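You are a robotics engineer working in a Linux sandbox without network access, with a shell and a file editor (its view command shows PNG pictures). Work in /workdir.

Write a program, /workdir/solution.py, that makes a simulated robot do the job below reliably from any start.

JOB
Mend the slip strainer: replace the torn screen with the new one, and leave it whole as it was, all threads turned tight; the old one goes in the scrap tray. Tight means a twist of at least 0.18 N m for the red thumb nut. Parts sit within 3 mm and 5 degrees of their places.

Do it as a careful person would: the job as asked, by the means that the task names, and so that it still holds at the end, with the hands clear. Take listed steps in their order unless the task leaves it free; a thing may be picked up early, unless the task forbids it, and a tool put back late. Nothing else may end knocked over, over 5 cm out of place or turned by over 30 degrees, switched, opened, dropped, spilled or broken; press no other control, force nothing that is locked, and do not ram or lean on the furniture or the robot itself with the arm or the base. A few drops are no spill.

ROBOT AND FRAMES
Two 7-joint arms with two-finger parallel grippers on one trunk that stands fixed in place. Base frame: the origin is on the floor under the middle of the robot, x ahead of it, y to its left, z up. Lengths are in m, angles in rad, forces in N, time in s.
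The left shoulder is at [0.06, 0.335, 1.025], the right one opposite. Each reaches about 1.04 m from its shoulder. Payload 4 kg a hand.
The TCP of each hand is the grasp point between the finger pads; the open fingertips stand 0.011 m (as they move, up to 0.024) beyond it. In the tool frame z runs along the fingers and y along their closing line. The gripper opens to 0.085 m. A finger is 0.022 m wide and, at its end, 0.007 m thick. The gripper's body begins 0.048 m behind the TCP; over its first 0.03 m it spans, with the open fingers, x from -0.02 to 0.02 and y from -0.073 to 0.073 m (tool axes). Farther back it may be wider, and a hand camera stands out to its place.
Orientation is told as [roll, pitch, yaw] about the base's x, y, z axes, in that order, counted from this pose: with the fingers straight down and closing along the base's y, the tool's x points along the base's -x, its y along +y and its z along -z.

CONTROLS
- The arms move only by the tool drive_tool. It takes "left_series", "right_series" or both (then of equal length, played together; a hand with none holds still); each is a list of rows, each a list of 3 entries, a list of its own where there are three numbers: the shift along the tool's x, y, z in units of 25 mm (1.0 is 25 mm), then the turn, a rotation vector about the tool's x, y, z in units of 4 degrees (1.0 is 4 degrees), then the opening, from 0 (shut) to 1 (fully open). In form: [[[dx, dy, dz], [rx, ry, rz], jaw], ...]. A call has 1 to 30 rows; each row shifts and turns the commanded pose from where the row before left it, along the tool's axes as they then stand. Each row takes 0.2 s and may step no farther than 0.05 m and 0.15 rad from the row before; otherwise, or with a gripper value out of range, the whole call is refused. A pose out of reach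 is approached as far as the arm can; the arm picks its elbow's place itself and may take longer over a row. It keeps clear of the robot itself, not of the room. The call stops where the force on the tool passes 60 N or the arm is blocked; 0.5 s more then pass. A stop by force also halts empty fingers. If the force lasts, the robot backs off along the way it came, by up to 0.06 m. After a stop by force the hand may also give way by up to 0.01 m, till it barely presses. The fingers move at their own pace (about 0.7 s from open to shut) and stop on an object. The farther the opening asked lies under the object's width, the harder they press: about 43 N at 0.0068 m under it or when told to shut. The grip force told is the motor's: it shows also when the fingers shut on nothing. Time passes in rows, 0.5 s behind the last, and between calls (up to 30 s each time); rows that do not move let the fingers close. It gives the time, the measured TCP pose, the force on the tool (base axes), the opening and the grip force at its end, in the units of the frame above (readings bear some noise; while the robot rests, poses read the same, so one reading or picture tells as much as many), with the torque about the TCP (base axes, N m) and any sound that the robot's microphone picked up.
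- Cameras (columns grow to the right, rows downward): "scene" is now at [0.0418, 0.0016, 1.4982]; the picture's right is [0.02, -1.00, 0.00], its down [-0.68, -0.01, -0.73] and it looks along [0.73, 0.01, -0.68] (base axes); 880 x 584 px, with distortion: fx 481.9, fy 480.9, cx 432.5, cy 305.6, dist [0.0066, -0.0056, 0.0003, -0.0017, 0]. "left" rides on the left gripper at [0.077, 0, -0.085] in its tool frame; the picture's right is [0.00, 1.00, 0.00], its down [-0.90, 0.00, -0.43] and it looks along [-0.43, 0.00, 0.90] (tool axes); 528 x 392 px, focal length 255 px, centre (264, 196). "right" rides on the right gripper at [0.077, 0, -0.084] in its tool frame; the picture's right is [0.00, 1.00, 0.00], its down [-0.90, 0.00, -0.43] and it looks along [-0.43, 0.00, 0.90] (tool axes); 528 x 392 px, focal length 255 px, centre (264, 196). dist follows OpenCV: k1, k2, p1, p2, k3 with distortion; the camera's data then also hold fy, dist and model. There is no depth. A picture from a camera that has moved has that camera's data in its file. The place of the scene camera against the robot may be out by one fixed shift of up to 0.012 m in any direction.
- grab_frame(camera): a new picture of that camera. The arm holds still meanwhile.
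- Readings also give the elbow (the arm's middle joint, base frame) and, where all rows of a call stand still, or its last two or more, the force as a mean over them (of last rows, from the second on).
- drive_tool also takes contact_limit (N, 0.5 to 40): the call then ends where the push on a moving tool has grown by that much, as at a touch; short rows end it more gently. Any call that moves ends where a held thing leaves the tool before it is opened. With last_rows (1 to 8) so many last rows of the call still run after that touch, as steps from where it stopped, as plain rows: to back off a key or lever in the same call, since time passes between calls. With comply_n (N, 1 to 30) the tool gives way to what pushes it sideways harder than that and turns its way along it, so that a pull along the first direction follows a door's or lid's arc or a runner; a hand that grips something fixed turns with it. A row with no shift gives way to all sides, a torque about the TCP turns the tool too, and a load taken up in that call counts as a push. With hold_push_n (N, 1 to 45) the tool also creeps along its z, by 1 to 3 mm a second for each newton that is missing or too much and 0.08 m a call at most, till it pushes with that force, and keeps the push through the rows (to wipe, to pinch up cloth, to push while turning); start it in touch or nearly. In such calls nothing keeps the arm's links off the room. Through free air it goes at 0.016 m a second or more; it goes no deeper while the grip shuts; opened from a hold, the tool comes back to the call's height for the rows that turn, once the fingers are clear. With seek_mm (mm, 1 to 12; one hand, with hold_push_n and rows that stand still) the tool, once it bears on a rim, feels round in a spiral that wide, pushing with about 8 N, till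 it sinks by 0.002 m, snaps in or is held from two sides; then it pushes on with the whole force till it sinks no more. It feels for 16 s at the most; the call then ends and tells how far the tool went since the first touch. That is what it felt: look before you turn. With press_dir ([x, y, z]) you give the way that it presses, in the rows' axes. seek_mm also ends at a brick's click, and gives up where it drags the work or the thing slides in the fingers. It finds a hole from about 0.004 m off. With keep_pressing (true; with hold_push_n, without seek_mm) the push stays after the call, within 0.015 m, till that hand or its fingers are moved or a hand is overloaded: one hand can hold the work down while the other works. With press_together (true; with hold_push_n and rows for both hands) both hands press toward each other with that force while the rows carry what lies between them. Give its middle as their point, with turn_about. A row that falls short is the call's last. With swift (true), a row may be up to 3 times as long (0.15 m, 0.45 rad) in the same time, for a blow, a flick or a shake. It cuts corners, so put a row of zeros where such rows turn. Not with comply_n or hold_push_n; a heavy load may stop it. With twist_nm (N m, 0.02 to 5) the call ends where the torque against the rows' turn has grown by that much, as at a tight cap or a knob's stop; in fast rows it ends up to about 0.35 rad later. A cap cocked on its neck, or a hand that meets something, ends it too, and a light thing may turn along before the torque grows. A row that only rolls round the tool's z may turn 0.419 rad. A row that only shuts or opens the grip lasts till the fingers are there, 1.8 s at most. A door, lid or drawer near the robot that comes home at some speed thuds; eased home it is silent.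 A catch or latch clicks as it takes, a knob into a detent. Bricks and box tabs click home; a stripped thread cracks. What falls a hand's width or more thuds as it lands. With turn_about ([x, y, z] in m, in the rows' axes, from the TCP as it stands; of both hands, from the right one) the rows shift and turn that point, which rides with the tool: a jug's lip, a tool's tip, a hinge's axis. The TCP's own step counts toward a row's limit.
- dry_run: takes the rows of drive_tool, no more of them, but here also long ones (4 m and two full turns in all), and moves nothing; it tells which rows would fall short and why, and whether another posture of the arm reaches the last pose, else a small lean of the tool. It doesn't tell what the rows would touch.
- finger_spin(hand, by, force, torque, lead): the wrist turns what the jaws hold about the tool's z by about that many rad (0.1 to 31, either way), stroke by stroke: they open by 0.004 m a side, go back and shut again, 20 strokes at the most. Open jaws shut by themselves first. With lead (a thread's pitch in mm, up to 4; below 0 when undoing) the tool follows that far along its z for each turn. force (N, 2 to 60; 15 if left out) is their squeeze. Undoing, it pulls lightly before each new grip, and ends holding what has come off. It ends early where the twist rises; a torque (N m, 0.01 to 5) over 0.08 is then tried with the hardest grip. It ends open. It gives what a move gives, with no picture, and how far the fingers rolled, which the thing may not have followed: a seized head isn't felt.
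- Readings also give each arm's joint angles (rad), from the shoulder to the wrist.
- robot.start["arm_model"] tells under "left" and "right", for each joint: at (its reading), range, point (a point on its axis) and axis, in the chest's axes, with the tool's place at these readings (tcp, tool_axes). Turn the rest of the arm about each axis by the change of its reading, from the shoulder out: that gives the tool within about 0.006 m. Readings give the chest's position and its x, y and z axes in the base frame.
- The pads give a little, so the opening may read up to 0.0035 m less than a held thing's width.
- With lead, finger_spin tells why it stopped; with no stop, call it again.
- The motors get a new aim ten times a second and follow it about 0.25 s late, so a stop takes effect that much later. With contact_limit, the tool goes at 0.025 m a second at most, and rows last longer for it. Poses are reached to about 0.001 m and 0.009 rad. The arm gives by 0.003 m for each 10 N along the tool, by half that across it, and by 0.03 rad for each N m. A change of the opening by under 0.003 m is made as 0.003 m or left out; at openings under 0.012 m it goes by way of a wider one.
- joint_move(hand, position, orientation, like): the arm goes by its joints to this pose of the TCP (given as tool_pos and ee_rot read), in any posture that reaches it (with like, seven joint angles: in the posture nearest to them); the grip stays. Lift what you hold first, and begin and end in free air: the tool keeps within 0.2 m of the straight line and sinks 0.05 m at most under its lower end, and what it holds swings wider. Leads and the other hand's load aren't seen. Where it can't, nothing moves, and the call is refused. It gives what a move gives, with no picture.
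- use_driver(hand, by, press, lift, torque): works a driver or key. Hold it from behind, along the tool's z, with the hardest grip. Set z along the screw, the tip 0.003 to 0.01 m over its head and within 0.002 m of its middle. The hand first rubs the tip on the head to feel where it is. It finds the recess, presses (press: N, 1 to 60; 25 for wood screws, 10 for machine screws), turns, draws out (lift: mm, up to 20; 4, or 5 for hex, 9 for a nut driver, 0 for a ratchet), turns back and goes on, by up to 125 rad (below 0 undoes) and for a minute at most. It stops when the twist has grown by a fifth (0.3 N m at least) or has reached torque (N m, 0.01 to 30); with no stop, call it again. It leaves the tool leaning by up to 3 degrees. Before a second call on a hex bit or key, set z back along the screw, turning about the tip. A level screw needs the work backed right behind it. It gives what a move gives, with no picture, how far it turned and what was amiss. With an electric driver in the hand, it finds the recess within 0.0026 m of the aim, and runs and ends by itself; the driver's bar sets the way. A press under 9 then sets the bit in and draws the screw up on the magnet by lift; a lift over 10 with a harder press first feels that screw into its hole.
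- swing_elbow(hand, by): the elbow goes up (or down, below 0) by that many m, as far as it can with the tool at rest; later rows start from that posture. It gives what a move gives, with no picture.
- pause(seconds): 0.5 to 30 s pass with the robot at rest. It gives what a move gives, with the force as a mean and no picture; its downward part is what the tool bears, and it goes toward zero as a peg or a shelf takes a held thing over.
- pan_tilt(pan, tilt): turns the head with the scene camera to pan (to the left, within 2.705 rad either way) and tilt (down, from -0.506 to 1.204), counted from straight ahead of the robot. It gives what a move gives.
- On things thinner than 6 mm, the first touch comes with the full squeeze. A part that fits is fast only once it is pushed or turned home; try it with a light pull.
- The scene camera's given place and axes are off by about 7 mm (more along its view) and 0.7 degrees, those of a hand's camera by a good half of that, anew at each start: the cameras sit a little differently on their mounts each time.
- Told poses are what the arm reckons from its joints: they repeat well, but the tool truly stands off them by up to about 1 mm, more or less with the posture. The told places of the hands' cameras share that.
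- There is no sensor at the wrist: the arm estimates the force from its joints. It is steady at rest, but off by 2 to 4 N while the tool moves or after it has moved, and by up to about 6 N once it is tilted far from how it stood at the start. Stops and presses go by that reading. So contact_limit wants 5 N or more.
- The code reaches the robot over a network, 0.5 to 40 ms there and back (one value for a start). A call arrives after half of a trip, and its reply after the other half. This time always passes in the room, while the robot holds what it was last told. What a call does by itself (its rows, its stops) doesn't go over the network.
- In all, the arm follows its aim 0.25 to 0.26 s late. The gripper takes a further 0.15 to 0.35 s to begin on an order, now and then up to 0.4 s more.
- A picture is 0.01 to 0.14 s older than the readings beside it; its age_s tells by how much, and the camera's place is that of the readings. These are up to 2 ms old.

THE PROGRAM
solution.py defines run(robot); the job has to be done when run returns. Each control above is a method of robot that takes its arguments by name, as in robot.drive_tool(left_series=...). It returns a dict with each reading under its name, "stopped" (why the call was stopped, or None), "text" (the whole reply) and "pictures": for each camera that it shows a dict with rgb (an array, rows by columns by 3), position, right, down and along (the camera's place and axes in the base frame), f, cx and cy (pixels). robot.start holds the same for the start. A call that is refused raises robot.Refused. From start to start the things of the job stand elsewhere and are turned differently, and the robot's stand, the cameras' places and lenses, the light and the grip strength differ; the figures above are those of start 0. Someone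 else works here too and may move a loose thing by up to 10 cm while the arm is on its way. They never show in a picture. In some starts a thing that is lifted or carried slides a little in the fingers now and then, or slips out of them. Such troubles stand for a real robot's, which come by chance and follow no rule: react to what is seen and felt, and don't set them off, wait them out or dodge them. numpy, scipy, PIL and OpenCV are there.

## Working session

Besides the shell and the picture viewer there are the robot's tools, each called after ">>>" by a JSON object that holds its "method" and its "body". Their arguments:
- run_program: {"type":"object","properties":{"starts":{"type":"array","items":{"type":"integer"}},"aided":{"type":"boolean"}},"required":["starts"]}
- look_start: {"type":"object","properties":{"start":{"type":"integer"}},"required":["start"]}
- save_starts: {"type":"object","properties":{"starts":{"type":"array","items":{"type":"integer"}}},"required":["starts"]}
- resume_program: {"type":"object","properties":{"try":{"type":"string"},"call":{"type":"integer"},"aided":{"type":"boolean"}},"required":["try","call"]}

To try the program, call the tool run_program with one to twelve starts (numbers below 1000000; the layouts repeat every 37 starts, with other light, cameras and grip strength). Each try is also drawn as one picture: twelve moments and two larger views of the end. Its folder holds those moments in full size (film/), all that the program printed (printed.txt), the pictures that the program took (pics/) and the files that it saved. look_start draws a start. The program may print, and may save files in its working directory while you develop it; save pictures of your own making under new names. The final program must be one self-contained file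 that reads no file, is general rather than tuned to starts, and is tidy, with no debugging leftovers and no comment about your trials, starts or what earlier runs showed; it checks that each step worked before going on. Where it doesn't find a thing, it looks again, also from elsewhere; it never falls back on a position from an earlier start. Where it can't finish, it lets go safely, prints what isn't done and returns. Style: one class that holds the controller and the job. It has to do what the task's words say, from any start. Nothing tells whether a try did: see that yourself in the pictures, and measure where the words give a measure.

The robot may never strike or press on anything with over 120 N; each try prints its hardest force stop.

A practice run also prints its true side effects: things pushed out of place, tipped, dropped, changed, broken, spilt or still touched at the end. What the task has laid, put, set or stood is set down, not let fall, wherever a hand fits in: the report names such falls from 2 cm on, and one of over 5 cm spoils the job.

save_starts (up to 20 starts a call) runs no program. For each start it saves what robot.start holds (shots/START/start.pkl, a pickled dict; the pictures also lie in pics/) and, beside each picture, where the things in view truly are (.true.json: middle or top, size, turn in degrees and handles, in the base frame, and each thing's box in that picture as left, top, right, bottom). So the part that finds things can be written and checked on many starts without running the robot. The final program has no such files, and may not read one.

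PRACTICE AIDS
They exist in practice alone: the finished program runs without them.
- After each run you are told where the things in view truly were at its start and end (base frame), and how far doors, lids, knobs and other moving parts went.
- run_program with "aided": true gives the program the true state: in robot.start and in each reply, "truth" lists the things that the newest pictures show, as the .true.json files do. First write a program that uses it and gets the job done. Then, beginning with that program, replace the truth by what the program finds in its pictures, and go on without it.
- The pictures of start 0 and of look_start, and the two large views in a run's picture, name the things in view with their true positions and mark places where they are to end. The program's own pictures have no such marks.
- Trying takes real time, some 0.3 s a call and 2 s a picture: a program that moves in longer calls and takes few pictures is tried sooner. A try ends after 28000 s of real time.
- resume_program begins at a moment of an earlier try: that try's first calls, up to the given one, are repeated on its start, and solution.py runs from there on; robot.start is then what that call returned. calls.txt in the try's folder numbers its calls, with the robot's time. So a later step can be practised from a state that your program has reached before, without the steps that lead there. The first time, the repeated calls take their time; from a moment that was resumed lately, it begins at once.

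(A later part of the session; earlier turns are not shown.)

```bash
cd /workdir; sed -n 552,800p runs/037_start1132/log.txt | cut -c1-220
```

```text
    = set_down True (1.8s)
    #280 drive_ l5  t 820 [0.5911 0.1264 0.8669] [-0.01 -0.03  1.73] F [ 0.  0. -0.] w 0.0471 j7 0.90  
    #281 drive_ l8  t 822 [0.5902 0.1272 0.9266] [-0.01 -0.03  1.73] F [-1.  1. -1.] w 0.0471 j7 0.92  
    #282 look left (pic 70)
    = track_stand True [0.5922 0.1265 0.7400 y-81 l0.0] ERR [1.2, 0.5, -0.0] yaw -0.6 tilt 0 (0.0s)
    . fit brush bridge n2 seen 0.65 agr 0.98 
    = track brush bridge True [0.5918 0.1261 0.8673 y-81 l0.2] ERR [0.7, 0.0, -0.7] yaw 0.3 tilt 0 (0.1s)
> advance second thumb nut seat
  > pick second thumb nut seat
    = plan second thumb nut seat left lean 0.00 [0.6061 0.0426 0.8830 y-141 l0.0] (0.0s)
    > close_in second thumb nut
      #283 drive_ l8  t 824 [0.7256 0.1211 0.9265] [0.   0.   2.36] F [-0.  1. -1.] w 0.0441 j7 0.47  
      #284 drive_ l7  t 826 [0.7303 0.1195 0.8555] [0.   0.   2.36] F [ 1.  1. -1.] w 0.0441 j7 0.46  
      #285 look left (pic 71)
      . fit second thumb nut n1 seen 0.99 agr 0.99 
      . fit second thumb nut n4 seen 0.99 agr 0.99 
      = track second thumb nut True [0.7309 0.1189 0.7480 y-136 l0.0] ERR [0.9, -0.1, 0.0] yaw -0.6 tilt 0 (0.2s)
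      #286 drive_ l13 {'contact_limit': 8} t 829 [0.7312 0.1186 0.7956] [ 0.   -0.    2.34] F [-0.  1. -1.] w 0.0441 j7 0.48  
      #287 drive_ l3  t 830 [0.7311 0.1185 0.7956] [-0.    0.    2.34] F [-1.  1. -0.] w 0.0441 j7 0.47  
      #288 look left (pic 72)
      . fit second thumb nut n1 seen 0.87 agr 0.99 
      . fit second thumb nut n4 seen 0.87 agr 0.99 
      = track second thumb nut True [0.7313 0.1189 0.7480 y-135 l0.0] ERR [1.3, -0.1, 0.0] yaw -0.3 tilt 0 (0.3s)
      #289 drive_ l3  t 832 [0.7311 0.1185 0.7956] [-0.    0.    2.35] F [-0.  0. -1.] w 0.0441 j7 0.47  
      #290 drive_ l7 {'contact_limit': 8} t 834 [0.7311 0.1193 0.7652] [ 0.   -0.    2.36] F [-0.  0.  1.] w 0.0441 j7 0.46  
      #291 drive_ l3  t 835 [0.7311 0.1191 0.7657] [ 0.   -0.    2.36] F [-0. -0.  1.] w 0.0441 j7 0.46  
      #292 drive_ l3  t 836 [0.7309 0.1191 0.7657] [-0.    0.    2.35] F [ 0.  0. -0.] w 0.0441 j7 0.47  
      #293 look left (pic 73)
      . fit second thumb nut n1 seen 0.79 agr 0.99 
      . fit second thumb nut n4 seen 0.79 agr 0.99 
      = track second thumb nut True [0.7310 0.1187 0.7480 y-135 l0.0] ERR [1.0, -0.3, 0.0] yaw -0.1 tilt 0 (0.4s)
    = close_in True (1.1s)
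    #294 drive_ l5  t 839 [0.731  0.1187 0.7656] [-0.01 -0.    2.35] F [1. 1. 0.] w 0.0276 j7 0.46  
  > place second thumb nut seat
    #295 drive_ l6  t 840 [0.7307 0.1185 0.7838] [-0.01 -0.    2.35] F [-1.  2. -0.] w 0.0276 j7 0.46  
    #296 look left (pic 74)
    . fit second thumb nut n1 seen 0.57 agr 0.99 
    . fit second thumb nut n5 seen 0.56 agr 0.99 
    = watch_load [0.7307 0.1194 0.7653 y-134 l1.1] ERR [0.7, -0.6, -0.7] yaw 1.6 tilt 1 hold [-0.0006 -0.0005  0.0186] (0.2s)
    = choose_goal seat [0.6061 0.0426 0.8830 y-141 l0.0] (0.0s)
    > set_down second thumb nut seat
      #297 drive_ l7  t 843 [0.7311 0.1184 0.8568] [-0.01 -0.    2.35] F [1. 1. 2.] w 0.0276 j7 0.47  
      #298 drive_ l5  t 844 [0.685  0.0908 0.8564] [-0.   -0.01  2.31] F [ 0.  0. -0.] w 0.0276 j7 0.43  
      #299 drive_ l7  t 846 [0.6855 0.0903 0.9263] [-0.   -0.01  2.31] F [ 0.  2. -0.] w 0.0276 j7 0.44  
      #300 drive_ l6  t 848 [0.6056 0.0415 0.9261] [-0.01 -0.02  2.24] F [ 0.  1. -0.] w 0.0276 j7 0.36  
      #301 look left (pic 75)
      . fit second thumb nut n1 seen 0.48 agr 0.99 
      . fit second thumb nut n5 seen 0.57 agr 0.99 
      = watch_load [0.6041 0.0442 0.9074 y-141 l37.3] ERR [0.1, 1.2, -1.6] yaw 1.4 tilt 1 hold [-0.0027 -0.0003  0.0187] (0.2s)
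      = track_stand True [0.5917 0.1255 0.7400 y-80 l0.0] ERR [0.7, -0.5, -0.0] yaw -0.3 tilt 0 (0.0s)
    = set_down False (0.2s)
    = choose_goal seat [0.6060 0.0417 0.8830 y-155 l0.0] (0.0s)
    > set_down second thumb nut seat
      #302 drive_ l3  t 849 [0.602  0.0494 0.9263] [-0.01 -0.02  2.24] F [1. 1. 0.] w 0.0276 j7 0.37  
      #303 drive_ l8  t 851 [0.6022 0.0497 0.9262] [0.   0.63 1.99] F [-0.  2. -0.] w 0.0276 j7 1.05  
      #304 look left (pic 76)
      . fit second thumb nut n1 seen 0.58 agr 0.99 
      . fit second thumb nut n5 seen 0.60 agr 0.99 
      = watch_load [0.6066 0.0415 0.9103 y-156 l0.4] ERR [0.6, 0.5, -0.7] yaw -6.3 tilt 36 hold [-0.0019 -0.0007  0.0183] (0.2s)
      . fit strainer stand n4 seen 0.08 agr 0.83 NONE
      = track_stand False [0.5917 0.1255 0.7400 y-80 l0.0] ERR [0.7, -0.5, -0.0] yaw -0.3 tilt 0 (0.8s)
      #305 drive_ l3  t 853 [0.6018 0.0502 0.9261] [0.   0.63 2.  ] F [-1.  2.  1.] w 0.0276 j7 1.04  
      #306 drive_ l3 {'contact_limit': 8} t 854 [0.6014 0.0494 0.9122] [0.   0.64 2.01] F [0. 2. 0.] w 0.0276 j7 1.06  
      #307 drive_ l3  t 855 [0.6014 0.0505 0.9121] [0.   0.64 2.01] F [0. 1. 0.] w 0.0276 j7 1.06  
      #308 look left (pic 77)
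      . fit second thumb nut n1 seen 0.56 agr 0.99 
      . fit second thumb nut n5 seen 0.58 agr 0.99 
      = watch_load [0.6056 0.0421 0.8960 y-155 l0.2] ERR [0.6, 0.1, -1.0] yaw -6.2 tilt 37 hold [-0.002  -0.0003  0.0185] (0.2s)
      . fit strainer stand n4 seen 0.06 agr 0.84 NONE
      = track_stand False [0.5917 0.1255 0.7400 y-80 l0.0] ERR [0.7, -0.5, -0.0] yaw -0.3 tilt 0 (0.9s)
      #309 drive_ l3  t 858 [0.6013 0.0495 0.9118] [0.02 0.63 2.01] F [1. 2. 1.] w 0.0276 j7 1.05  
      #310 drive_ l3  t 859 [0.6024 0.0505 0.9118] [0.   0.64 2.01] F [-0.  2. -0.] w 0.0276 j7 1.06  
      #311 drive_ l14 {'contact_limit': 6} t 861 [0.603  0.0502 0.9078] [0.   0.64 2.01] F [-0.  1.  2.] w 0.0276 j7 1.06 stopped in row 7 (left hand): the force on the tool changed by as much as was asked; the commanded
      #312 look left (pic 78)
      . fit second thumb nut n1 seen 0.57 agr 0.99 
      . fit second thumb nut n5 seen 0.57 agr 0.99 
      = watch_load [0.6069 0.0419 0.8920 y-155 l0.2] ERR [0.9, -0.1, -1.0] yaw -5.9 tilt 37 hold [-0.002  -0.0001  0.0181] (0.2s)
      #313 drive_ l6 {'hold_push_n': 8} t 862 [0.6031 0.0499 0.9075] [0.   0.64 2.01] F [-0.  2.  8.] w 0.0276 j7 1.07  
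      #314 look left (pic 79)
      . fit second thumb nut n1 seen 0.58 agr 0.99 
      . fit second thumb nut n5 seen 0.59 agr 0.99 
      = watch_load [0.6073 0.0415 0.8917 y-154 l0.3] ERR [0.3, 0.5, -1.3] yaw -5.2 tilt 37 hold [-0.002  -0.0002  0.0182] (0.2s)
      #315 drive_ l6 {'hold_push_n': 8, 'seek_mm': 3} t 879 [0.6122 0.0543 0.9035] [0.04 0.63 2.  ] F [1. 2. 2.] w 0.0276 j7 1.07 stopped in row 6 (left hand): it sank and bears again, or is held from two sides; the comm
      #316 look left (pic 80)
      . fit second thumb nut n1 seen 0.53 agr 0.99 
      . fit second thumb nut n5 seen 0.53 agr 0.98 
      = watch_load [0.6160 0.0457 0.8888 y-159 l1.1] ERR [1.0, 0.7, -0.2] yaw -8.7 tilt 37 hold [-0.0011 -0.0005  0.0173] (0.2s)
      #317 drive_ l5  t 880 [0.6124 0.0539 0.9162] [0.04 0.63 2.  ] F [1. 0. 0.] w 0.0276 j7 1.06  
      #318 look left (pic 81)
      . fit second thumb nut n1 seen 0.55 agr 0.99 
      . fit second thumb nut n5 seen 0.58 agr 0.99 
      = watch_load [0.6163 0.0455 0.9009 y-157 l1.6] ERR [0.3, 0.5, -0.1] yaw -7.0 tilt 37 hold [-0.0016 -0.0007  0.0178] (0.2s)
    = set_down False (2.8s)
    = choose_goal seat [0.6060 0.0417 0.8830 y160 l0.0] (0.0s)
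    > set_down second thumb nut seat
      #319 drive_ l3  t 882 [0.6123 0.054  0.923 ] [0.04 0.63 2.  ] F [ 1.  2. -1.] w 0.0276 j7 1.05  
      #320 drive_ l9  t 884 [0.6119 0.0544 0.9224] [0.02 0.66 1.24] F [ 2.  0. -0.] w 0.0276 j7 1.58  
      #321 drive_ l3  t 885 [0.6094 0.0507 0.9225] [0.01 0.65 1.23] F [ 0.  2. -1.] w 0.0276 j7 1.58  
      #322 look left (pic 82)
      . fit second thumb nut n1 seen 0.57 agr 0.99 
      . fit second thumb nut n5 seen 0.63 agr 0.99 
      = watch_load [0.6075 0.0429 0.9082 y158 l1.3] ERR [1.5, -0.1, -0.8] yaw -8.7 tilt 38 hold [-0.0024 -0.0009  0.0162] (0.2s)
      . fit strainer stand n4 seen 0.06 agr 0.33 NONE
      = track_stand False [0.5917 0.1255 0.7400 y-80 l0.0] ERR [0.7, -0.5, -0.0] yaw -0.3 tilt 0 (0.8s)
      #323 drive_ l3  t 887 [0.608  0.0491 0.9229] [0.03 0.64 1.26] F [ 0.  2. -1.] w 0.0276 j7 1.55  
      #324 drive_ l3 {'contact_limit': 8} t 888 [0.6082 0.0489 0.9105] [0.04 0.65 1.28] F [-0.  1. -1.] w 0.0276 j7 1.55  
      #325 drive_ l3  t 889 [0.6081 0.0489 0.9102] [0.04 0.65 1.28] F [-0.  1. -1.] w 0.0276 j7 1.55  
      #326 look left (pic 83)
      . fit second thumb nut n1 seen 0.49 agr 0.99 
      . fit second thumb nut n5 seen 0.50 agr 0.99 
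      = watch_load [0.6057 0.0417 0.8966 y160 l0.2] ERR [0.7, -0.3, 0.6] yaw -9.1 tilt 38 hold [-0.0021 -0.0005  0.0154] (0.2s)
      . fit strainer stand n4 seen 0.07 agr 0.35 NONE
      = track_stand False [0.5917 0.1255 0.7400 y-80 l0.0] ERR [0.7, -0.5, -0.0] yaw -0.3 tilt 0 (0.9s)
      #327 drive_ l3  t 891 [0.6079 0.0495 0.9101] [0.03 0.64 1.26] F [ 0.  1. -1.] w 0.0276 j7 1.56  
      #328 drive_ l3  t 893 [0.6084 0.0491 0.9089] [0.04 0.65 1.26] F [ 1.  1. -1.] w 0.0276 j7 1.56  
      #329 drive_ l14 {'contact_limit': 6} t 894 [0.6087 0.049  0.9068] [0.03 0.65 1.26] F [1. 1. 0.] w 0.0276 j7 1.57 stopped in row 6 (left hand): the force on the tool changed by as much as was asked; the commanded po
      #330 look left (pic 84)
      . fit second thumb nut n1 seen 0.47 agr 0.99 
      . fit second thumb nut n5 seen 0.48 agr 0.99 
      = watch_load [0.6064 0.0419 0.8939 y159 l0.7] ERR [1.4, 0.9, 0.9] yaw -9.9 tilt 38 hold [-0.0019 -0.0004  0.0148] (0.2s)
      #331 drive_ l6 {'hold_push_n': 8} t 896 [0.6087 0.0489 0.9065] [0.04 0.65 1.27] F [0. 1. 7.] w 0.0276 j7 1.56  
      #332 look left (pic 85)
      . fit second thumb nut n1 seen 0.47 agr 0.99 
      . fit second thumb nut n5 seen 0.56 agr 0.98 
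      = watch_load [0.6062 0.0416 0.8934 y159 l0.6] ERR [1.2, 0.6, 0.4] yaw -9.7 tilt 38 hold [-0.0019 -0.0004  0.0151] (0.2s)
      #333 drive_ l6 {'hold_push_n': 8, 'seek_mm': 3} t 913 [0.607  0.0452 0.9052] [0.03 0.64 1.29] F [-1. -2.  8.] w 0.0276 j7 1.54  
      #334 look left (pic 86)
      . fit second thumb nut n1 seen 0.49 agr 0.99 
      . fit second thumb nut n5 seen 0.49 agr 0.99 
      = watch_load [0.6048 0.0380 0.8919 y162 l1.6] ERR [0.8, 0.0, -0.1] yaw -7.9 tilt 37 hold [-0.0019 -0.0003  0.0151] (0.2s)
      #335 drive_ l5  t 915 [0.6078 0.0486 0.913 ] [0.03 0.64 1.29] F [ 0.  1. -1.] w 0.0276 j7 1.54  
      #336 drive_ l4  t 916 [0.6072 0.0452 0.9183] [0.03 0.64 1.29] F [ 1.  1. -0.] w 0.0276 j7 1.53  
      #337 look left (pic 87)
      . fit second thumb nut n1 seen 0.56 agr 0.99 
      . fit second thumb nut n5 seen 0.62 agr 0.99 
      = watch_load [0.6049 0.0380 0.9044 y161 l1.8] ERR [0.9, -0.0, -0.6] yaw -8.2 tilt 37 hold [-0.0022 -0.0003  0.0157] (0.1s)
    = set_down False (2.7s)
    = choose_goal table None (0.2s)
    > hand_over second thumb nut
      #338 drive_ l17  t 920 [0.6071 0.0461 1.1296] [0.03 0.64 1.29] F [ 1.  1. -1.] w 0.0276 j7 1.34  
      #339 drive_ l12  t 923 [0.5624 0.0168 1.1295] [0.   0.01 2.28] F [-0.  1.  1.] w 0.0276 j7 0.24  
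      #340 look left (pic 88)
      . fit second thumb nut n1 seen 0.50 agr 0.99 
      . fit second thumb nut n5 seen 0.53 agr 0.99 
      = watch_load [0.5610 0.0195 1.1161 y-141 l37.2] ERR [-0.0, 1.5, -0.9] yaw -1.1 tilt 0 hold [-0.0031 -0.0007  0.0134] (0.2s)
      = plan second thumb nut table None (0.2s)
    = choose_goal table None (0.2s)
    > hand_over second thumb nut
      #341 drive_ l3  t 925 [0.5626 0.0177 1.1298] [-0.    0.    2.28] F [-0.  1.  0.] w 0.0276 j7 0.25  
      #342 look left (pic 89)
      . fit second thumb nut n1 seen 0.51 agr 0.99 
      . fit second thumb nut n5 seen 0.55 agr 0.99 
      = watch_load [0.5607 0.0205 1.1164 y-142 l37.3] ERR [-0.3, 1.5, -1.6] yaw -1.7 tilt 0 hold [-0.0034 -0.0004  0.0134] (0.2s)
      = plan second thumb nut table None (0.2s)
    = choose_goal table None (0.2s)
    > hand_over second thumb nut
      #343 drive_ l3  t 927 [0.5636 0.0169 1.1296] [-0.    0.    2.28] F [0. 2. 0.] w 0.0276 j7 0.25  
      #344 look left (pic 90)
      . fit second thumb nut n1 seen 0.53 agr 0.99 
      . fit second thumb nut n5 seen 0.55 agr 0.99 
      = watch_load [0.5618 0.0197 1.1162 y-140 l37.5] ERR [-0.2, 1.7, -1.8] yaw -0.1 tilt 0 hold [-0.0033 -0.0005  0.0134] (0.2s)
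      = plan second thumb nut table None (0.2s)
    !! place RuntimeError the second thumb nut cannot be set down
  !! advance RuntimeError the second thumb nut cannot be set down
> withdraw
  > place second thumb nut table
    #345 drive_ l7  t 929 [0.5485 0.0261 1.1481] [-0.    0.    2.28] F [-0.  1.  0.] w 0.0276 j7 0.24  
    #346 look left (pic 91)
    . fit second thumb nut n1 seen 0.52 agr 0.99 
    . fit second thumb nut n5 seen 0.56 agr 0.99 
    = watch_load [0.5468 0.0288 1.1347 y-140 l37.8] ERR [-0.2, 0.8, -1.3] yaw 0.2 tilt 0 hold [-0.0032 -0.0005  0.0134] (0.2s)
    = choose_goal table None (0.2s)
    = choose_goal table None (0.2s)
    > hand_over second thumb nut
      #347 drive_ l3  t 931 [0.5475 0.0267 1.1483] [ 0.   -0.    2.28] F [0. 1. 1.] w 0.0276 j7 0.24  
      #348 look left (pic 92)
      . fit second thumb nut n1 seen 0.50 agr 0.99 
      . fit second thumb nut n5 seen 0.56 agr 0.99 
      = watch_load [0.5456 0.0298 1.1352 y-137 l38.0] ERR [-0.4, 0.8, -0.8] yaw 1.6 tilt 0 hold [-0.0035 -0.0006  0.0131] (0.2s)
      #349 drive_ l4  t 932 [0.5632 0.0172 1.1296] [ 0.   -0.    2.28] F [0. 1. 1.] w 0.0276 j7 0.25  
      #350 look left (pic 93)
      . fit second thumb nut n1 seen 0.51 agr 0.99 
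      . fit second thumb nut n5 seen 0.57 agr 0.99 
      = watch_load [0.5613 0.0199 1.1162 y-140 l38.3] ERR [-0.7, 0.9, -0.8] yaw -1.3 tilt 0 hold [-0.0032 -0.0004  0.0134] (0.2s)
      = plan second thumb nut table None (0.2s)
    = choose_goal table None (0.2s)
    = choose_goal table None (0.2s)
    > hand_over second thumb nut
      #351 drive_ l3  t 934 [0.563  0.0173 1.1298] [-0.    0.    2.27] F [ 0. -0.  1.] w 0.0276 j7 0.25  
      #352 look left (pic 94)
      . fit second thumb nut n1 seen 0.51 agr 0.99 
      . fit second thumb nut n5 seen 0.55 agr 0.99 
      = watch_load [0.5614 0.0201 1.1166 y-140 l38.3] ERR [-0.6, 1.1, -1.4] yaw -0.2 tilt 0 hold [-0.0032 -0.0005  0.0132] (0.2s)
      = plan second thumb nut table None (0.2s)
    = choose_goal table None (0.2s)
    = choose_goal table None (0.2s)
    > hand_over second thumb nut
      #353 drive_ l3  t 936 [0.5625 0.0169 1.1294] [ 0.   -0.    2.28] F [-0. -0. -0.] w 0.0276 j7 0.24  
      #354 look left (pic 95)
      . fit second thumb nut n1 seen 0.54 agr 0.99 
      . fit second thumb nut n5 seen 0.57 agr 0.99 
      = watch_load [0.5605 0.0199 1.1161 y-140 l39.0] ERR [-0.5, 0.9, -0.9] yaw -1.2 tilt 0 hold [-0.0036 -0.0005  0.0133] (0.2s)
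      = plan second thumb nut table None (0.2s)
    = choose_goal table None (0.2s)
    > hand_over second thumb nut
      #355 drive_ l3  t 938 [0.5634 0.0169 1.1294] [-0.    0.    2.28] F [0. 0. 0.] w 0.0276 j7 0.24  
      #356 look left (pic 96)
      . fit second thumb nut n1 seen 0.52 agr 0.99 
      . fit second thumb nut n5 seen 0.54 agr 0.99 
      = watch_load [0.5613 0.0202 1.1161 y-140 l38.9] ERR [-0.7, 1.2, -0.9] yaw -0.5 tilt 0 hold [-0.0039 -0.0005  0.0133] (0.2s)
      = plan second thumb nut table right lean 0.80 [0.7300 0.0900 0.7480 y180 l0.0] (0.2s)
      #357 drive_ l4  t 940 [0.5629 0.0166 1.1295] [0.   0.   2.52] F [-1.  1.  0.] w 0.0276 j7 0.01  
      #358 drive_ l9  t 942 [0.5889 0.0069 1.1423] [0.66 0.42 2.66] F [1. 1. 0.] w 0.0272 j7 0.28  
      #359 drive_ l9  t 944 [0.5897 0.0068 1.1423] [0.01 0.76 1.58] F [ 0.  2. -0.] w 0.0272 j7 1.13  
      #360 look left (pic 97)
      . fit second thumb nut n1 seen 0.41 agr 0.98 
      . fit second thumb nut n5 seen 0.55 agr 0.96 
      = watch_load [0.5898 0.0011 1.1293 y-180 l41.7] ERR [0.8, -1.9, -4.7] yaw -9.7 tilt 44 hold [-0.0048 -0.0001  0.0134] (0.2s)
      #361 drive_ r5  t 946 [ 0.3614 -0.6007  1.0415] [-0.   0.  -1.5] F [ 1. -0.  1.] w 0.0448 j7 2.33  
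      #362 drive_ r18  t 951 [ 0.361  -0.6005  1.0418] [ 0.   -0.    2.45] F [-0.  0.  1.] w 0.0448 j7 0.09  
      #363 drive_ r26  t 956 [ 0.4175 -0.0474  1.2451] [-0.06 -0.04  2.45] F [ 0. -0.  2.] w 0.0448 j7 -1.42  
      #364 drive_ r18  t 960 [ 0.4179 -0.0478  1.2446] [ 0.    0.08 -1.57] F [-1.  0. -0.] w 0.0448 j7 0.72  
      #365 drive_ r27 {'contact_limit': 8} t 966 [ 0.5289 -0.0172  1.1771] [ 0.    0.07 -1.56] F [ 0. -1.  0.] w 0.0448 j7 0.86  
      #366 drive_ r3  t 968 [ 0.528  -0.0194  1.1782] [ 0.    0.07 -1.56] F [ 2. -1.  1.] w 0.0448 j7 0.86  
      #367 drive_ r3  t 969 [ 0.5293 -0.0193  1.1774] [ 0.    0.07 -1.56] F [-2. -1.  2.] w 0.0448 j7 0.86  
      #368 drive_ r8 {'contact_limit': 8} t 971 [ 0.5462 -0.0165  1.1671] [ 0.02  0.08 -1.54] F [0. 2. 1.] w 0.0448 j7 0.90 stopped in row 7 (right hand): the force on the tool changed by as much as was asked (hand on th
      #369 drive_ r5  t 972 [ 0.5269 -0.02    1.1775] [-0.    0.07 -1.57] F [-0.  0.  2.] w 0.0448 j7 0.86  
      #370 drive_ r5  t 974 [ 0.5269 -0.02    1.1774] [-0.    0.07 -1.57] F [-0.  0.  2.] w 0.0448 j7 0.86  
      #371 drive_ r26  t 979 [ 0.3456 -0.1388  1.2778] [-0.    0.07 -1.57] F [-1. -0. -0.] w 0.0448 j7 0.89  
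      #372 drive_ r8  t 982 [ 0.3453 -0.1384  1.2781] [-0.06  0.04 -2.46] F [-0. -0.  1.] w 0.0448 j7 0.03  
      #373 drive_ r23  t 987 [ 0.3609 -0.6008  1.0405] [ 0.    0.   -2.46] F [-0. -2.  0.] w 0.0448 j7 1.39  
      #374 drive_ r9  t 989 [ 0.3614 -0.6001  1.0409] [ 0.  -0.  -1.5] F [-3. -2.  2.] w 0.0448 j7 2.30  
      #375 drive_ l10  t 992 [0.5926 0.0091 1.1392] [0.72 0.27 2.81] F [1. 1. 0.] w 0.0272 j7 0.10  
      #376 drive_ l9  t 994 [0.5356 0.034  1.1295] [0.   0.   2.71] F [-1.  1. -0.] w 0.0272 j7 -0.22  
      #377 drive_ l5  t 995 [0.5354 0.034  1.1296] [0.   0.   2.28] F [-0.  1.  1.] w 0.0272 j7 0.20  
      !! hand_over InterruptedError the right hand met something on its way down
    !! place InterruptedError the right hand met something on its way down
  #378 drive_ l30 {'contact_limit': 6} t 1002 [0.5361 0.0337 0.9788] [0.   0.   2.28] F [-1.  0.  0.] w 0.0272 j7 0.13  
  #379 drive_ l30 {'contact_limit': 6} t 1008 [0.5362 0.0337 0.8288] [0.   0.   2.28] F [-0.  1. -0.] w 0.0272 j7 0.08  
  #380 drive_ l18 {'contact_limit': 6} t 1010 [0.536  0.0328 0.8111] [-0.    0.    2.28] F [-2.  0.  0.] w 0.0272 j7 0.07 stopped in row 6 (left hand): the force on the tool changed by as much as was asked; the commanded
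  #381 drive_ l5  t 1012 [0.5344 0.0292 0.8119] [-0.01  0.01  2.28] F [-3. -3.  1.] w 0.0448 j7 0.06  
  #382 drive_ l5  t 1014 [0.537  0.0332 0.8415] [0.   0.   2.28] F [-1.  1.  1.] w 0.0452 j7 0.09  
  #383 drive_ l3  t 1015 [0.5336 0.0286 0.842 ] [-0.01  0.01  2.28] F [1. 1. 0.] w 0.0452 j7 0.07  
  > park
    #384 drive_ l22  t 1020 [0.5337 0.0293 1.1356] [-0.01  0.    2.28] F [0. 1. 0.] w 0.0452 j7 0.20  
    #385 drive_ l26  t 1025 [0.3618 0.6012 1.1341] [-0.   0.   1.5] F [ 0.  1. -1.] w 0.0452 j7 2.34  
    #386 drive_ l9  t 1028 [0.3598 0.5997 1.0402] [0.  0.  1.5] F [-1.  1.  0.] w 0.0452 j7 2.33  
```

```bash
cd /workdir; sed -n 880,1400p w/main.py
```

```text
    def sight_on_stud(self, nut):
        """Measures where the stand is and how high the nut stands on its stud."""
        view = self.look()
        self.track_stand([view])
        seat = self.stand.pose @ nut.seat
        found = best_fit([view], [guess(nut, seat @ frame(z * UP, yaw), [0.0007, 0.0007, 0.004, 0, 0, 0.3])
                                  for z in (0.001, 0.006) for yaw in steps(np.pi / 12, np.pi / 12)], (6, 4, 3, 2))
        if not found:
            raise InterruptedError(f'the {nut.name} is not on its stud')
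        nut.pose = found.pose

    def spin(self, sense, force, torque):
        """One run of strokes on a nut; returns why it stopped and how far the fingers rolled."""
        reply = self.call('finger_spin', hand=self.hand, by=31 * sense, force=force, torque=torque,
                          lead=THREAD_PITCH_MM * sense)
        self.opening[self.hand] = self.width()
        rolled = reply['text'].partition('fingers rolled:')[2].split()
        return reply['stopped'] or '', abs(float(rolled[0])) if rolled else 0.0

    # Picking and placing

    def has_arrived(self, part, destination):
        if destination == 'table':
            return abs(part.pose[2, 3] - TABLE - part.foot) < 0.003 and lean(part.pose) < 0.1
        if destination == 'tray':
            return np.abs(apply(np.linalg.inv(self.tray.pose), part.pose[:3, 3])).max() < 0.035
        seat = self.seat(part)
        askew = abs(wrap(2 * (heading(part.pose) - heading(seat)))) / 2 if part is self.bridge else 0
        gap, tilt = (0.0045, 0.1) if part in self.nuts else (0.003, 0.04)
        return distance(part.pose, seat) < gap and lean(part.pose) < tilt and askew < 0.04

    def pick(self, part, destination):
        """Grasps a part so that it can go on to its destination, else to the table. Returns which of the two."""
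        for _ in range(5):
            plan = self.plan(part, destination) or self.plan(part, 'table') or self.plan_righting(part)
            if not plan:
                raise InterruptedError(f'no hand can take the {part.name} where it lies')
            self.use(plan.hand)
            if self.close_in(part, plan.grasp):
                self.grip(0.0)
                self.take_over(part, np.linalg.inv(self.tool()) @ part.pose)
                return plan.destination
        raise InterruptedError(f'the {part.name} does not stay where it was seen')

    def grips(self, part):
        return part.width[0] < self.width() < part.width[1]

    def take_over(self, part, hold):
        """Makes the part the hand's load, provided that the fingers have shut on it."""
        if not self.grips(part):
            self.release(part)
            raise InterruptedError(f'the fingers missed the {part.name}')
        if part in self.mounted:
            self.mounted.remove(part)
        self.load, self.hold, self.tried = part, hold, []

    def release(self, part):
        self.load = None
        self.grip(part.opening)
        self.move(backed(self.tool(), part.hover), pace=0.01)

    def close_in(self, part, grasp):
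        """Comes down to the grasp in stages, looking at each. False if the part turns out to lie elsewhere."""
        planned = part.pose
        self.tried.append(planned @ grasp)
        self.travel(backed(planned @ grasp, part.hover + 0.06), part.opening)
        for height in (part.hover, 0.0, None):
            before = part.pose
            if not self.track(part, self.look()):
                raise InterruptedError(f'the {part.name} is not where it was')
            if distance(part.pose, planned) > 0.02 or turn(part.pose, planned) > 0.45:
                return False
            if height is None:
                return distance(part.pose, before) < 0.004
            self.lower(backed(part.pose @ grasp, part.hover))
            if not height:
                self.lower(part.pose @ grasp)

    def place(self, part, destination):
        """Carries the held part to its destination, or to a refuge if it can't go there as it is held,
        sets it down by touch and looks where it has ended up. Returns where it went.
        A part that two hand-overs have not righted is laid down as it is, to be taken anew."""
        self.move(shifted(self.tool(), min(part.entry + 0.005, part.lift) * UP), pace=0.006)
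        self.watch_load()
        for attempt in range(6):
            for destination in [destination] * (attempt < 3) + self.refuges(part):
                if (goal := self.choose_goal(part, destination, any_way_up=attempt > 1)) is not None:
                    break
            if goal is None:
                destination = 'table'
                self.hand_over(part)
            elif self.set_down(part, destination, goal):
                break
        else:
            raise RuntimeError(f'the {part.name} cannot be set down')
        self.release(part)
        view = self.look()
        if destination == 'seat':
            self.track_stand([view])
        if not self.track(part, view):
            raise InterruptedError(f'the {part.name} is not where it was set down')
        return destination

    def hand_over(self, part):
        """Rights a part that is held the wrong way up: the other hand takes it by its top, above the table."""
        giver, side = self.hand, SIDES[self.hand]
        self.travel(hand_pose(MEETING, middle_yaw(giver, MEETING)))
        self.watch_load()
        first = np.linalg.inv(self.hold)
        if not (plan := self.plan_hand_over(part, giver, first)):
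            return
        taker, grasp = plan.hand, plan.grasp
        slant = np.arccos(np.clip(first[:3, 2] @ grasp[:3, 2], -1, 1)) / 2
        inward = [[0, k * np.sin(slant), -np.cos(slant)] for k in (-side, side)]
        shown = frame(MEETING)
        shown[:3, :3] = Rotation.align_vectors(inward + [UP], [first[:3, 2], grasp[:3, 2], first[:3, 0]],
                                               [1, 1, 0.05])[0].as_matrix()
        self.swing(shown @ first)
        self.watch_load()
        self.hand, self.load, keeper = taker, None, giver
        try:
            self.grip(part.opening)
            self.swing(backed(part.pose @ grasp, 0.12, part.pose[:3, 2]))
            for gap in (part.hover, 0.0):
                self.lower(backed(part.pose @ grasp, gap, part.pose[:3, 2]))
            self.grip(0.0)
            if self.grips(part):
                self.hand, self.hold, keeper = giver, np.linalg.inv(self.tool()) @ part.pose, taker
        finally:
            try:
                self.grip(part.opening)
                self.move(self.tool() @ frame(-0.1 * UP), pace=0.01)
                self.swing(waiting_pose(self.hand))
            finally:
                self.hand, self.load = keeper, part
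            self.swing(hand_pose(MEETING, middle_yaw(keeper, MEETING)))
        self.watch_load()

    def set_down(self, part, destination, goal):
        """Lowers the held part onto the goal. False, with the part lifted again, if it doesn't get there."""
        base = {'seat': self.stand, 'tray': self.tray, 'table': Record(pose=np.eye(4))}[destination]
        relative = np.linalg.inv(base.pose) @ goal
        entry = part.entry if destination == 'seat' else 0.012

        def aim(height):
            return shifted(base.pose @ relative, height * UP) @ np.linalg.inv(self.hold)

        self.carry(aim(max(entry, 0.025)))
        views, touches = [], 0
        for _ in range(4):
            before = aim(entry)
            views.append(self.watch_load())
            if destination == 'seat':
                self.track_stand(views)
            elif destination == 'tray':
                self.track(self.tray, views[-1])
            if distance(before, aim(entry)) > 0.02 or turn(before, aim(entry)) > 0.15:
                return False
            if touches > 1 or distance(self.tool(), aim(entry)) < (0.001 if destination == 'seat' else 0.004):
                break
            self.move(at_height(aim(entry), max(self.tool()[2, 3], aim(entry)[2, 3])), pace=0.01)
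            touches += not self.lower(aim(entry), strict=False)
        if distance(self.tool(), aim(entry)) < 0.004:
            self.move(aim(entry), exact=True)
            if self.touch_down(aim(-0.008), goal, destination == 'seat'):
                return True
        self.tried.append(aim(0.0))
        self.move(shifted(self.tool(), entry * UP), pace=0.006)
        self.watch_load()
        return False

    def touch_down(self, limit, goal, snug):
        """Sinks toward the limit until the load bears and returns whether it is then at the goal.
        A snug fit that has not gone home is pushed straight, and if that is not enough, felt for."""
        def is_down():
            self.watch_load()
            return self.load.pose[2, 3] < goal[2, 3] + (0.0028 if snug else 0.01)

        self.move(limit, pace=0.0015, contact_limit=6)
        for feeling in ({}, {'seek_mm': 3}) if snug else ():
            if is_down():
                return True
            self.drive([self.row()] * 6, hold_push_n=8, press_dir=(-self.tool()[2, :3]).tolist(), **feeling)
        return is_down()

    # Planning

    def seat(self, part):
        """Where the part is let go on the stand; a nut then still has its thread to run down."""
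        return shifted(self.stand.pose @ part.seat, NUT_LEAD_IN * UP * (part in self.nuts))

    def goals(self, part, destination):
        """The poses in which the part may be set down, each with a cost."""
        if destination == 'table':
            return self.free_spots(part)
        if part is self.bridge:
            return [(0.0, self.seat(part)), (6.0, self.seat(part) @ frame(yaw=np.pi))]
        middle = self.seat(part) if destination == 'seat' else shifted(self.tray.pose, (TRAY_FLOOR + part.foot) * UP)
        return [(0.0, middle @ frame(yaw=angle)) for angle in np.arange(24) * np.pi / 12]

    def refuges(self, part):
        """Where a part may be put in between. The table can be too crowded for the bridge."""
        return ['table', 'seat'] if part is self.bridge else ['table']

    def free_spots(self, part):
        """Bare places on the table with room around them, a short clear way from the part and from its seat,
        well inside the table's edge and out of the later steps' way."""
        taken = [(other, other.pose) for other in self.parts if other is not part]
        if part in self.nuts and self.torn in self.mounted and (later := self.plan(self.bridge, 'table')):
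            taken.append((self.bridge, later.goal))
        free = self.bare_table().astype(np.uint8)
        inside = cv2.distanceTransform(footprint(CELLS[free > 0]), cv2.DIST_L2, 5) * CELL
        for other, pose in taken:
            free[widened(footprint(apply(pose, np.vstack(other.solids))), 0.005) > 0] = 0
        room = cv2.distanceTransform(free, cv2.DIST_L2, 5) * CELL
        places = CELLS[::2, ::2][room[::2, ::2] > 0.015]
        home, size = self.seat(part)[:3, 3], np.abs(body_points(part)[:, :2]).max()
        hands = [self.nearer_hand(home)] if part in self.nuts else SIDES
        reach = np.min([np.linalg.norm(places - shoulder(hand)[:2], axis=1) for hand in hands], axis=0)
        base = 30 * np.maximum(reach - 0.66, 0) + 300 * np.maximum(0.13 + size / 4 - inside[cell_of(places)], 0) ** 2
        pitfalls = widened(self.strangers(), 0.02 + size / 2) | footprint(apply(self.stand.pose, circle(0.06, 0)))
        if part in self.nuts:
            pitfalls |= footprint(apply(self.tray.pose, self.tray.solids[0]))
        for end in (home[:2], part.pose[:2, 3]):
            way = end + np.linspace(0, 1, 12)[:, None, None] * (places - end)
            base += 8 * np.linalg.norm(places - end, axis=1) + 4 * pitfalls[cell_of(way)].mean(axis=0)
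        if part is not self.new and self.new not in self.mounted:
            base += 30 * np.maximum(0.15 - np.linalg.norm(places - self.new.pose[:2, 3], axis=1), 0)
        spots = []
        for yaw in np.arange(24) * np.pi / 12:
            edge = apply(frame(yaw=yaw), body_points(part))[:, :2]
            gap = room[cell_of(places[:, None] + edge)].min(axis=1)
            cost = base + 80 * np.maximum(0.05 - gap, 0) + 1500 * np.maximum(0.018 - gap, 0)
            for _ in range(min(20, len(places))):
                best = np.argmin(cost)
                spots.append((cost[best], frame([*places[best], TABLE + part.foot], yaw)))
                cost[np.linalg.norm(places - places[best], axis=1) < 0.04] = np.inf
        return sorted(spots, key=lambda spot: spot[0])

    def ways_to_take(self, part):
        """The cost, hand and grasp of each way to take the part as it lies, cheapest first."""
        terrain, points = self.terrain(part), gripper_points(part.opening)
        ways = []
        for cost, grasp in grasps(part, part.pose[2, :3]):
            tool = part.pose @ grasp
            cost += self.futility(tool, 0.01, 0.2)
            for hand in SIDES:
                effort = self.strain(hand, tool, part.lift, terrain, points) + 0.5 * (hand != self.hand)
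                ways.append((cost + effort, hand, grasp))
        return sorted((way for way in ways if way[0] < HOPELESS), key=lambda way: way[0])

    def plan(self, part, destination, ways=None):
        """The cheapest hand, grasp and goal for taking the part from where it lies to the destination, or None."""
        goals, terrain, points = self.goals(part, destination), self.terrain(part), gripper_points(part.opening)
        best, least = None, HOPELESS
        for cost, hand, grasp in self.ways_to_take(part) if ways is None else ways:
            for extra, goal in goals if lean(grasp @ FINGERS_DOWN) < STEEPEST_HAND else ():
                if cost + extra < least:
                    total = cost + extra + self.strain(hand, goal @ grasp, part.lift, terrain, points)
                    if total < least:
                        least = total
                        best = Record(cost=total, hand=hand, grasp=grasp, goal=goal, destination=destination)
        return best

    def plan_hand_over(self, part, giver, first):
        """The cheapest way for the other hand to take a part over from this grasp and set it down, or None."""
        taker = next(hand for hand in SIDES if hand != giver)
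        ways = sorted(((cost, taker, grasp) for cost, grasp in second_grasps(part, first)), key=lambda way: way[0])
        return cheapest(self.plan(part, destination, ways) for destination in self.refuges(part))

    def plan_righting(self, part):
        """The cheapest hand and grasp for a fallen part, or None. One that is far from upright needs both hands."""
        plans = []
        for cost, hand, grasp in self.ways_to_take(part)[:12]:
            both = lean(grasp @ FINGERS_DOWN) > EASY_TILT + SELF_RIGHTING
            cost += min((extra for extra, _ in second_grasps(part, grasp)), default=HOPELESS) if both else 3
            plans.append(Record(cost=cost, hand=hand, grasp=grasp, destination='table'))
        return cheapest(plans)

    def nearer_hand(self, place, loyalty=0.0):
        """The hand whose shoulder is nearer to the place; the working hand keeps the job if within loyalty."""
        return min(SIDES, key=lambda hand: np.linalg.norm(place - shoulder(hand)) - loyalty * (hand == self.hand))

    def choose_goal(self, part, destination, any_way_up):
        """The best pose in which to set the part down as it is held now, or None.
        On the table it may lean as far as it still falls upright."""
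        terrain, points, grasp = self.terrain(part), gripper_points(part.opening), np.linalg.inv(self.hold)
        goals, excess = self.goals(part, destination), lean(grasp @ FINGERS_DOWN) - EASY_TILT
        if destination == 'table' and excess > 0 and (any_way_up or excess < SELF_RIGHTING + 0.05):
            axis = np.cross(UP, grasp[:3, 2])
            leaning = nudged(np.eye(4), np.r_[0, 0, 0, axis * excess / np.linalg.norm(axis)])
            goals = [(extra, shifted(goal @ leaning, -clearance(part, goal @ leaning) * UP)) for extra, goal in goals]
        cost, goal = min(((extra + self.strain(self.hand, goal @ grasp, part.lift, terrain, points)
                           + self.futility(goal @ grasp, 0.04, 0.8) + 1.2 * self.turn_to(goal @ grasp), goal)
                          for extra, goal in goals), key=lambda choice: choice[0], default=(HOPELESS, None))
        return goal if cost < HOPELESS else None

    def futility(self, tool, gap, angle):
        """The cost of a hand pose for being within that gap and angle of poses that were tried in vain."""
        return 4 * sum(distance(tool, earlier) < gap and turn(tool, earlier) < angle for earlier in self.tried)

    @staticmethod
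    def strain(hand, tool, lift, terrain, points):
        """What speaks against a hand pose: reach, wrist travel, lean and nearness to other things."""
        if not is_workable(hand, tool, lift) or (placed := apply(tool, points))[:, 2].min() < TABLE - 0.003:
            return HOPELESS
        stretch = max(np.linalg.norm(wrist_offset(hand, pose)) for pose in (tool, shifted(tool, lift * UP)))
        wind, tilt = wrist_wind(hand, tool), lean(tool @ FINGERS_DOWN)
        close, near = (np.clip(layer[cell_of(placed)] - placed[:, 2], 0, 0.03) for layer in terrain)
        return (100 * max(stretch - EASY_REACH, 0) + 0.3 * wind ** 2 + 3 * tilt ** 2 + 2 * tilt
                + min(1000 * close.max(), 8) + 18 * close.sum() / (close.sum() + 0.7) + 60 * near.max())

    # The map of the table

    def chart(self, view):
        """Enters what a view shows of bare table, and how high things can be where it shows none."""
        table = cv2.medianBlur(view.maps['table'], 5) * view.clear
        table = cv2.erode(table, np.ones((3, 3), np.uint8))
        for height in np.arange(0, TALLEST_STRANGER, 0.01):
            free = sample(table, project(view, np.dstack([CELLS, np.full(CELLS.shape[:2], TABLE + height)]))) > 0.5
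            self.ceiling[free] = np.minimum(self.ceiling[free], height)

    def bare_table(self):
        """The one connected area that was seen to be table."""
        bare = (self.ceiling == 0).astype(np.uint8)
        for operation in (cv2.MORPH_CLOSE, cv2.MORPH_OPEN):
            bare = cv2.morphologyEx(bare, operation, np.ones((3, 3), np.uint8))
        patches = cv2.connectedComponents(bare, connectivity=4)[1]
        return patches == 1 + np.argmax(np.bincount(patches.ravel(), minlength=2)[1:])

    def strangers(self):
        """Where things stand on the table that are no part of the job."""
        bare = self.bare_table()
        strange = cv2.erode(footprint(CELLS[bare]), np.ones((5, 5), np.uint8)) & (self.ceiling > 0) & ~bare
        return cv2.morphologyEx(strange, cv2.MORPH_OPEN, np.ones((2, 2), np.uint8))

    def terrain(self, without):
        """The height of everything but one part over each cell, with a narrow and with a wide margin."""
        if not self.bare_table().any():
            return [np.full(self.ceiling.shape, TABLE + 0.16)] * 2
        heights = TABLE + self.strangers() * np.maximum(self.ceiling, LOWEST_STRANGER)
        for part in self.parts:
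            if part is not without and part.pose is not None:
                for corners in (apply(part.pose, solid) for solid in part.solids):
                    heights = np.maximum(heights, footprint(corners) * np.float32(corners[:, 2].max()))
        return widened(heights, 0.005), widened(heights, 0.02)

    # Seeing

    def look(self, camera=None):
        camera = camera or self.hand
        picture = self.call('grab_frame', camera=camera)['pictures'][camera]
        fingers = [apply(self.tool(), solid) for solid in finger_solids(self.width())] if camera in SIDES else ()
        return masked(make_view(picture, self.mounts[camera]), fingers)

    def calibrate(self, hand, strainer):
        """Views the strainer from several sides and solves for its pose and the hand camera's mount together.
        If the views do not agree, it takes new ones from further up."""
        self.use(hand)
        for height in (0.22, 0.26, 0.3):
            views = []
            for wind, rise, pitch in ((1.5, 0.0, 0.0), (-0.3, 0.03, 0.35), (-1.2, -0.01, 0.0), (-2.4, 0.0, -0.25)):
                place = self.stand.pose[:3, 3] + (height + rise) * UP
                lookout = hand_pose(place, middle_yaw(hand, place) + SIDES[hand] * wind, pitch)
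                self.move(within_reach(hand, lookout, 0.715), unwind=True)
                views.append(self.look())
            found = likeliest(self.search([view], strainer, self.stand.pose, (0.14, 0.14)) for view in views)
            whole = guess(strainer, (found or self.stand).pose, [0.02, 0.02, 0, 0, 0, 0.1])
            mount = fit(views, [whole], (16, 12, 8, 6, 4), MOUNT_SIGMA[hand])
            pieces = [guess(part, whole.pose @ (np.eye(4) if part is self.stand else part.seat),
                            [0.002, 0.002, 0, 0, 0, 0.02]) for part in (self.stand, self.torn, self.bridge)]
            mount = mount @ fit(views, pieces, (5, 4, 3, 2, 2), MOUNT_SIGMA[hand])
            if all(piece.good and piece.agreement > 0.85 for piece in pieces[:2]):
                self.mounts[hand] = mount
                self.move_stand(pieces[0].pose)
                return views
        raise RuntimeError(f'the {hand} hand does not see the strainer clearly')

    def align(self, overview):
        """Corrects the scene camera so that it sees the strainer where the hands saw it."""
        strainer = assembly(self.stand, self.mounted)
        found = self.search([overview], strainer, self.stand.pose, (0.06, 0.06))
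        if found:
            before = overview.pose
            overview.pose = shifted(before, (self.stand.pose - found.pose)[:3, 3])
            fit([overview], [guess(strainer, self.stand.pose, [0] * 6)], (3, 2, 2), MOUNT_SIGMA['scene'])
            self.mounts['scene'] = np.linalg.inv(before) @ overview.pose

    def search(self, views, part, around, extent):
        """The best fit of the part, resting like that pose within the extent around it, or None."""
        views = self.without_lookalikes(views, part)
        step = np.clip(4 * distance(views[-1].pose, around) / views[-1].focal[0], 0.003, 0.007)
        shifts = np.stack(np.meshgrid(steps(extent[0], step), steps(extent[1], step), [0.0]), -1).reshape(-1, 3)
        yaws = steps(part.symmetry / 2, np.pi / 12 if part in self.nuts else np.pi / 36)[:-1] if part.symmetry else [0]
        turned = [around @ frame(yaw=yaw) for yaw in yaws]
        poses = [pose for view in views for pose in scan(view, part, turned, shifts, step)]
        return best_fit(views, [guess(part, pose, [0.01, 0.01, 0, 0, 0, 0.15]) for pose in poses], (10, 6, 4, 3, 2, 2))

    def standing(self, part, place, yaw=0.0):
        """The part's pose when it stands upright at that place: on the table, in the tray or on the stand's plate."""
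        def over(base, *half_sizes):
            return (np.abs(apply(np.linalg.inv(base.pose), [*place, TABLE])[:2]) < half_sizes).all()

        if part in self.nuts and over(self.stand, 0.104, 0.064):
            return frame([*place, TABLE + PLATE_TOP + part.foot], yaw)
        in_tray = part is not self.tray and over(self.tray, 0.08, 0.08)
        return frame([*place, TABLE + TRAY_FLOOR * in_tray + part.foot], yaw)

    def without_lookalikes(self, views, part):
        """The views in which to seek a part: for a nut, the other red things are blanked out."""
        others = [other for other in self.nuts + [self.tray] if part in self.nuts and other is not part]
        return [masked(view, [apply(other.pose, np.vstack(other.solids)) for other in others]) for view in views]

    def move_stand(self, pose):
        """Takes over a new pose of the stand for it and for what is mounted on it."""
        for part in self.mounted:
            part.pose = pose @ (part.seat if part.pose is None else np.linalg.inv(self.stand.pose) @ part.pose)
        self.stand.pose = pose

    def track_stand(self, views):
        """Refines the stand's pose. If these views speak against it, a place further off wins by showing more."""
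        found = guess(self.stand, self.stand.pose, [0.002, 0.002, 0, 0, 0, 0.01])
        fit(views, [found], (6, 4, 3, 2, 2))
        if found.agreement < 0.85:
            other = self.search(views[-1:], self.stand, self.stand.pose, (0.13, 0.13))
            if other and other.merit > 1.3 * found.merit and other.seen > 1.3 * found.shares[-1]:
                found = other
        if found.good:
            self.move_stand(twin_nearest(found.pose, self.stand.pose, np.pi))
        return found.good

    def track(self, part, view):
        """Finds the part in a view, at or near where it was. Returns whether it is there."""
        if part is self.stand or part in self.mounted:
            seen = self.track_stand([view])
            if part is self.stand:
                return seen
        level = self.standing(part, part.pose[:2, 3], heading(part.pose))
        rivals = []
        if distance(part.pose, level) < 0.004 and lean(part.pose) < 0.1:
            rivals = [best_fit([view], [guess(part, level, [0.005, 0.005, 0, 0, 0, 0.1])], (8, 5, 3, 2, 2)),
                      self.search([view], part, level, (0.13, 0.13))]
        if not rivals or (part is self.bridge and lean(part.pose) > 0.04):
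            poses = [part.pose]
            if part.seat is not None and distance(part.pose, self.seat(part)) < 0.05:
                poses.append(twin_nearest(self.seat(part), part.pose, 0.0 if part in self.nuts else part.symmetry))
            sigma = [0.003, 0.003, 0.003, 0.03, 0.03, 0.1]
            rivals.append(best_fit([view], [guess(part, pose, sigma) for pose in poses], (8, 5, 3, 2, 2)))
        found = likeliest(rivals)
        if found:
            self.note(part, found.pose)
        return found is not None

    def note(self, part, pose):
        """Takes over a part's measured pose. What was measured near the table, with nothing else about, lies on it."""
        if part.pose is not None:
            pose = twin_nearest(pose, part.pose, part.symmetry)
        gap = clearance(part, pose)
        alone = self.terrain(part)[0][cell_of(apply(pose, body_points(part)))].max() < TABLE + 0.001
        part.pose = shifted(pose, -gap * UP * (gap < (0.01 if alone else 0.003)))
        if part in self.mounted and distance(part.pose, self.seat(part)) > 0.02:
            self.mounted.remove(part)
            part.tight = False

    def view_of(self, place, gap, wind=0.0, pitch=0.35):
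        """The nearer hand's view of a place from that gap, the hand turned by wind from its outward pose."""
        self.use(self.nearer_hand(place, 0.08))
        aimed = hand_pose(place, azimuth(self.hand, place) + np.pi + wind, pitch)
        self.travel(within_reach(self.hand, aimed @ frame([0.33 * gap - 0.077, 0, 0.085 - 0.94 * gap]), 0.715),
                    FULL_OPENING)
        return self.look()

    def look_at(self, part):
        """Tracks a part in a hand's view from above. Returns whether it is there."""
        return self.track(part, self.view_of(part.pose[:3, 3], 0.25))

    def examine(self, part, place, gap, extent):
        """Views a place from three sides and fits the part within the extent around it, whichever way up it lies.
        Returns whether it is there."""
        views = [self.view_of(place, gap, *slant) for slant in ((1.4, -0.1), (-1.4, -0.1), (0.0, 0.35))]
        self.track_stand(views)
        found = self.recognise(views, part, place, extent)
        if found:
            self.note(part, found.pose)
        return found is not None

    def recognise(self, views, part, place, extent):
        """The best fit of a part that stands or lies within the extent around the place, or None."""
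        def fitted(poses):
            guesses = [guess(part, pose, [0.005] * 3 + [0.15] * 3) for pose in poses]
            best_fit(views, guesses, (8, 6, 4, 3, 2, 2))
            return sorted(guesses, key=lambda item: -item.merit)

        views = self.without_lookalikes(views, part)
        known = [part.pose] if part.pose is not None and np.linalg.norm(part.pose[:3, 3] - place) < 0.01 else []
        fallen = fitted(known + tumble(views, part, place, extent)) if part.marks else []
        if part in self.nuts:
            turns = [frame(yaw=np.pi / 8)] + [frame(0.0054 * UP, yaw, roll=np.pi) for yaw in (0, np.pi / 8)]
            fallen += fitted([item.pose @ other for item in fallen[:3] for other in turns])
        overhang = 0.015 if part is self.bridge else 0.006
        rivals = [(item.merit, item) for item in fallen if item.good and clearance(part, item.pose) > -overhang]
        for roll in (0, np.pi) if part in self.nuts else (0,):
            if level := self.search(views, part, self.standing(part, place[:2]) @ frame(roll=roll), (extent, extent)):
                rivals.append((1.15 * level.merit, level))
        return max((rival for rival in rivals if rival[1].best_merit > part.least[2]
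                    and not (part in self.nuts and brass_on_top(views, rival[1]))),
                   key=lambda rival: rival[0], default=(0, None))[1]

    def find(self, part):
        """Looks for a part around where it was last, then all over the table, and then at it from close by."""
        places = [(x, y) for y in (0.05, -0.2, 0.3, -0.42, 0.52) for x in (0.6, 0.8)]
        if part.pose is not None:
            places = [part.pose[:2, 3]] + sorted(places, key=lambda place: np.linalg.norm(place - part.pose[:2, 3]))
        for place in places:
            if self.examine(part, np.array([*place, TABLE + 0.04]), 0.34, 0.17):
                if self.examine(part, part.pose[:3, 3], 0.18 + np.abs(body_points(part)).max(), 0.03):
                    return
        raise RuntimeError(f'the {part.name} is nowhere to be seen')

    def watch_load(self):
```

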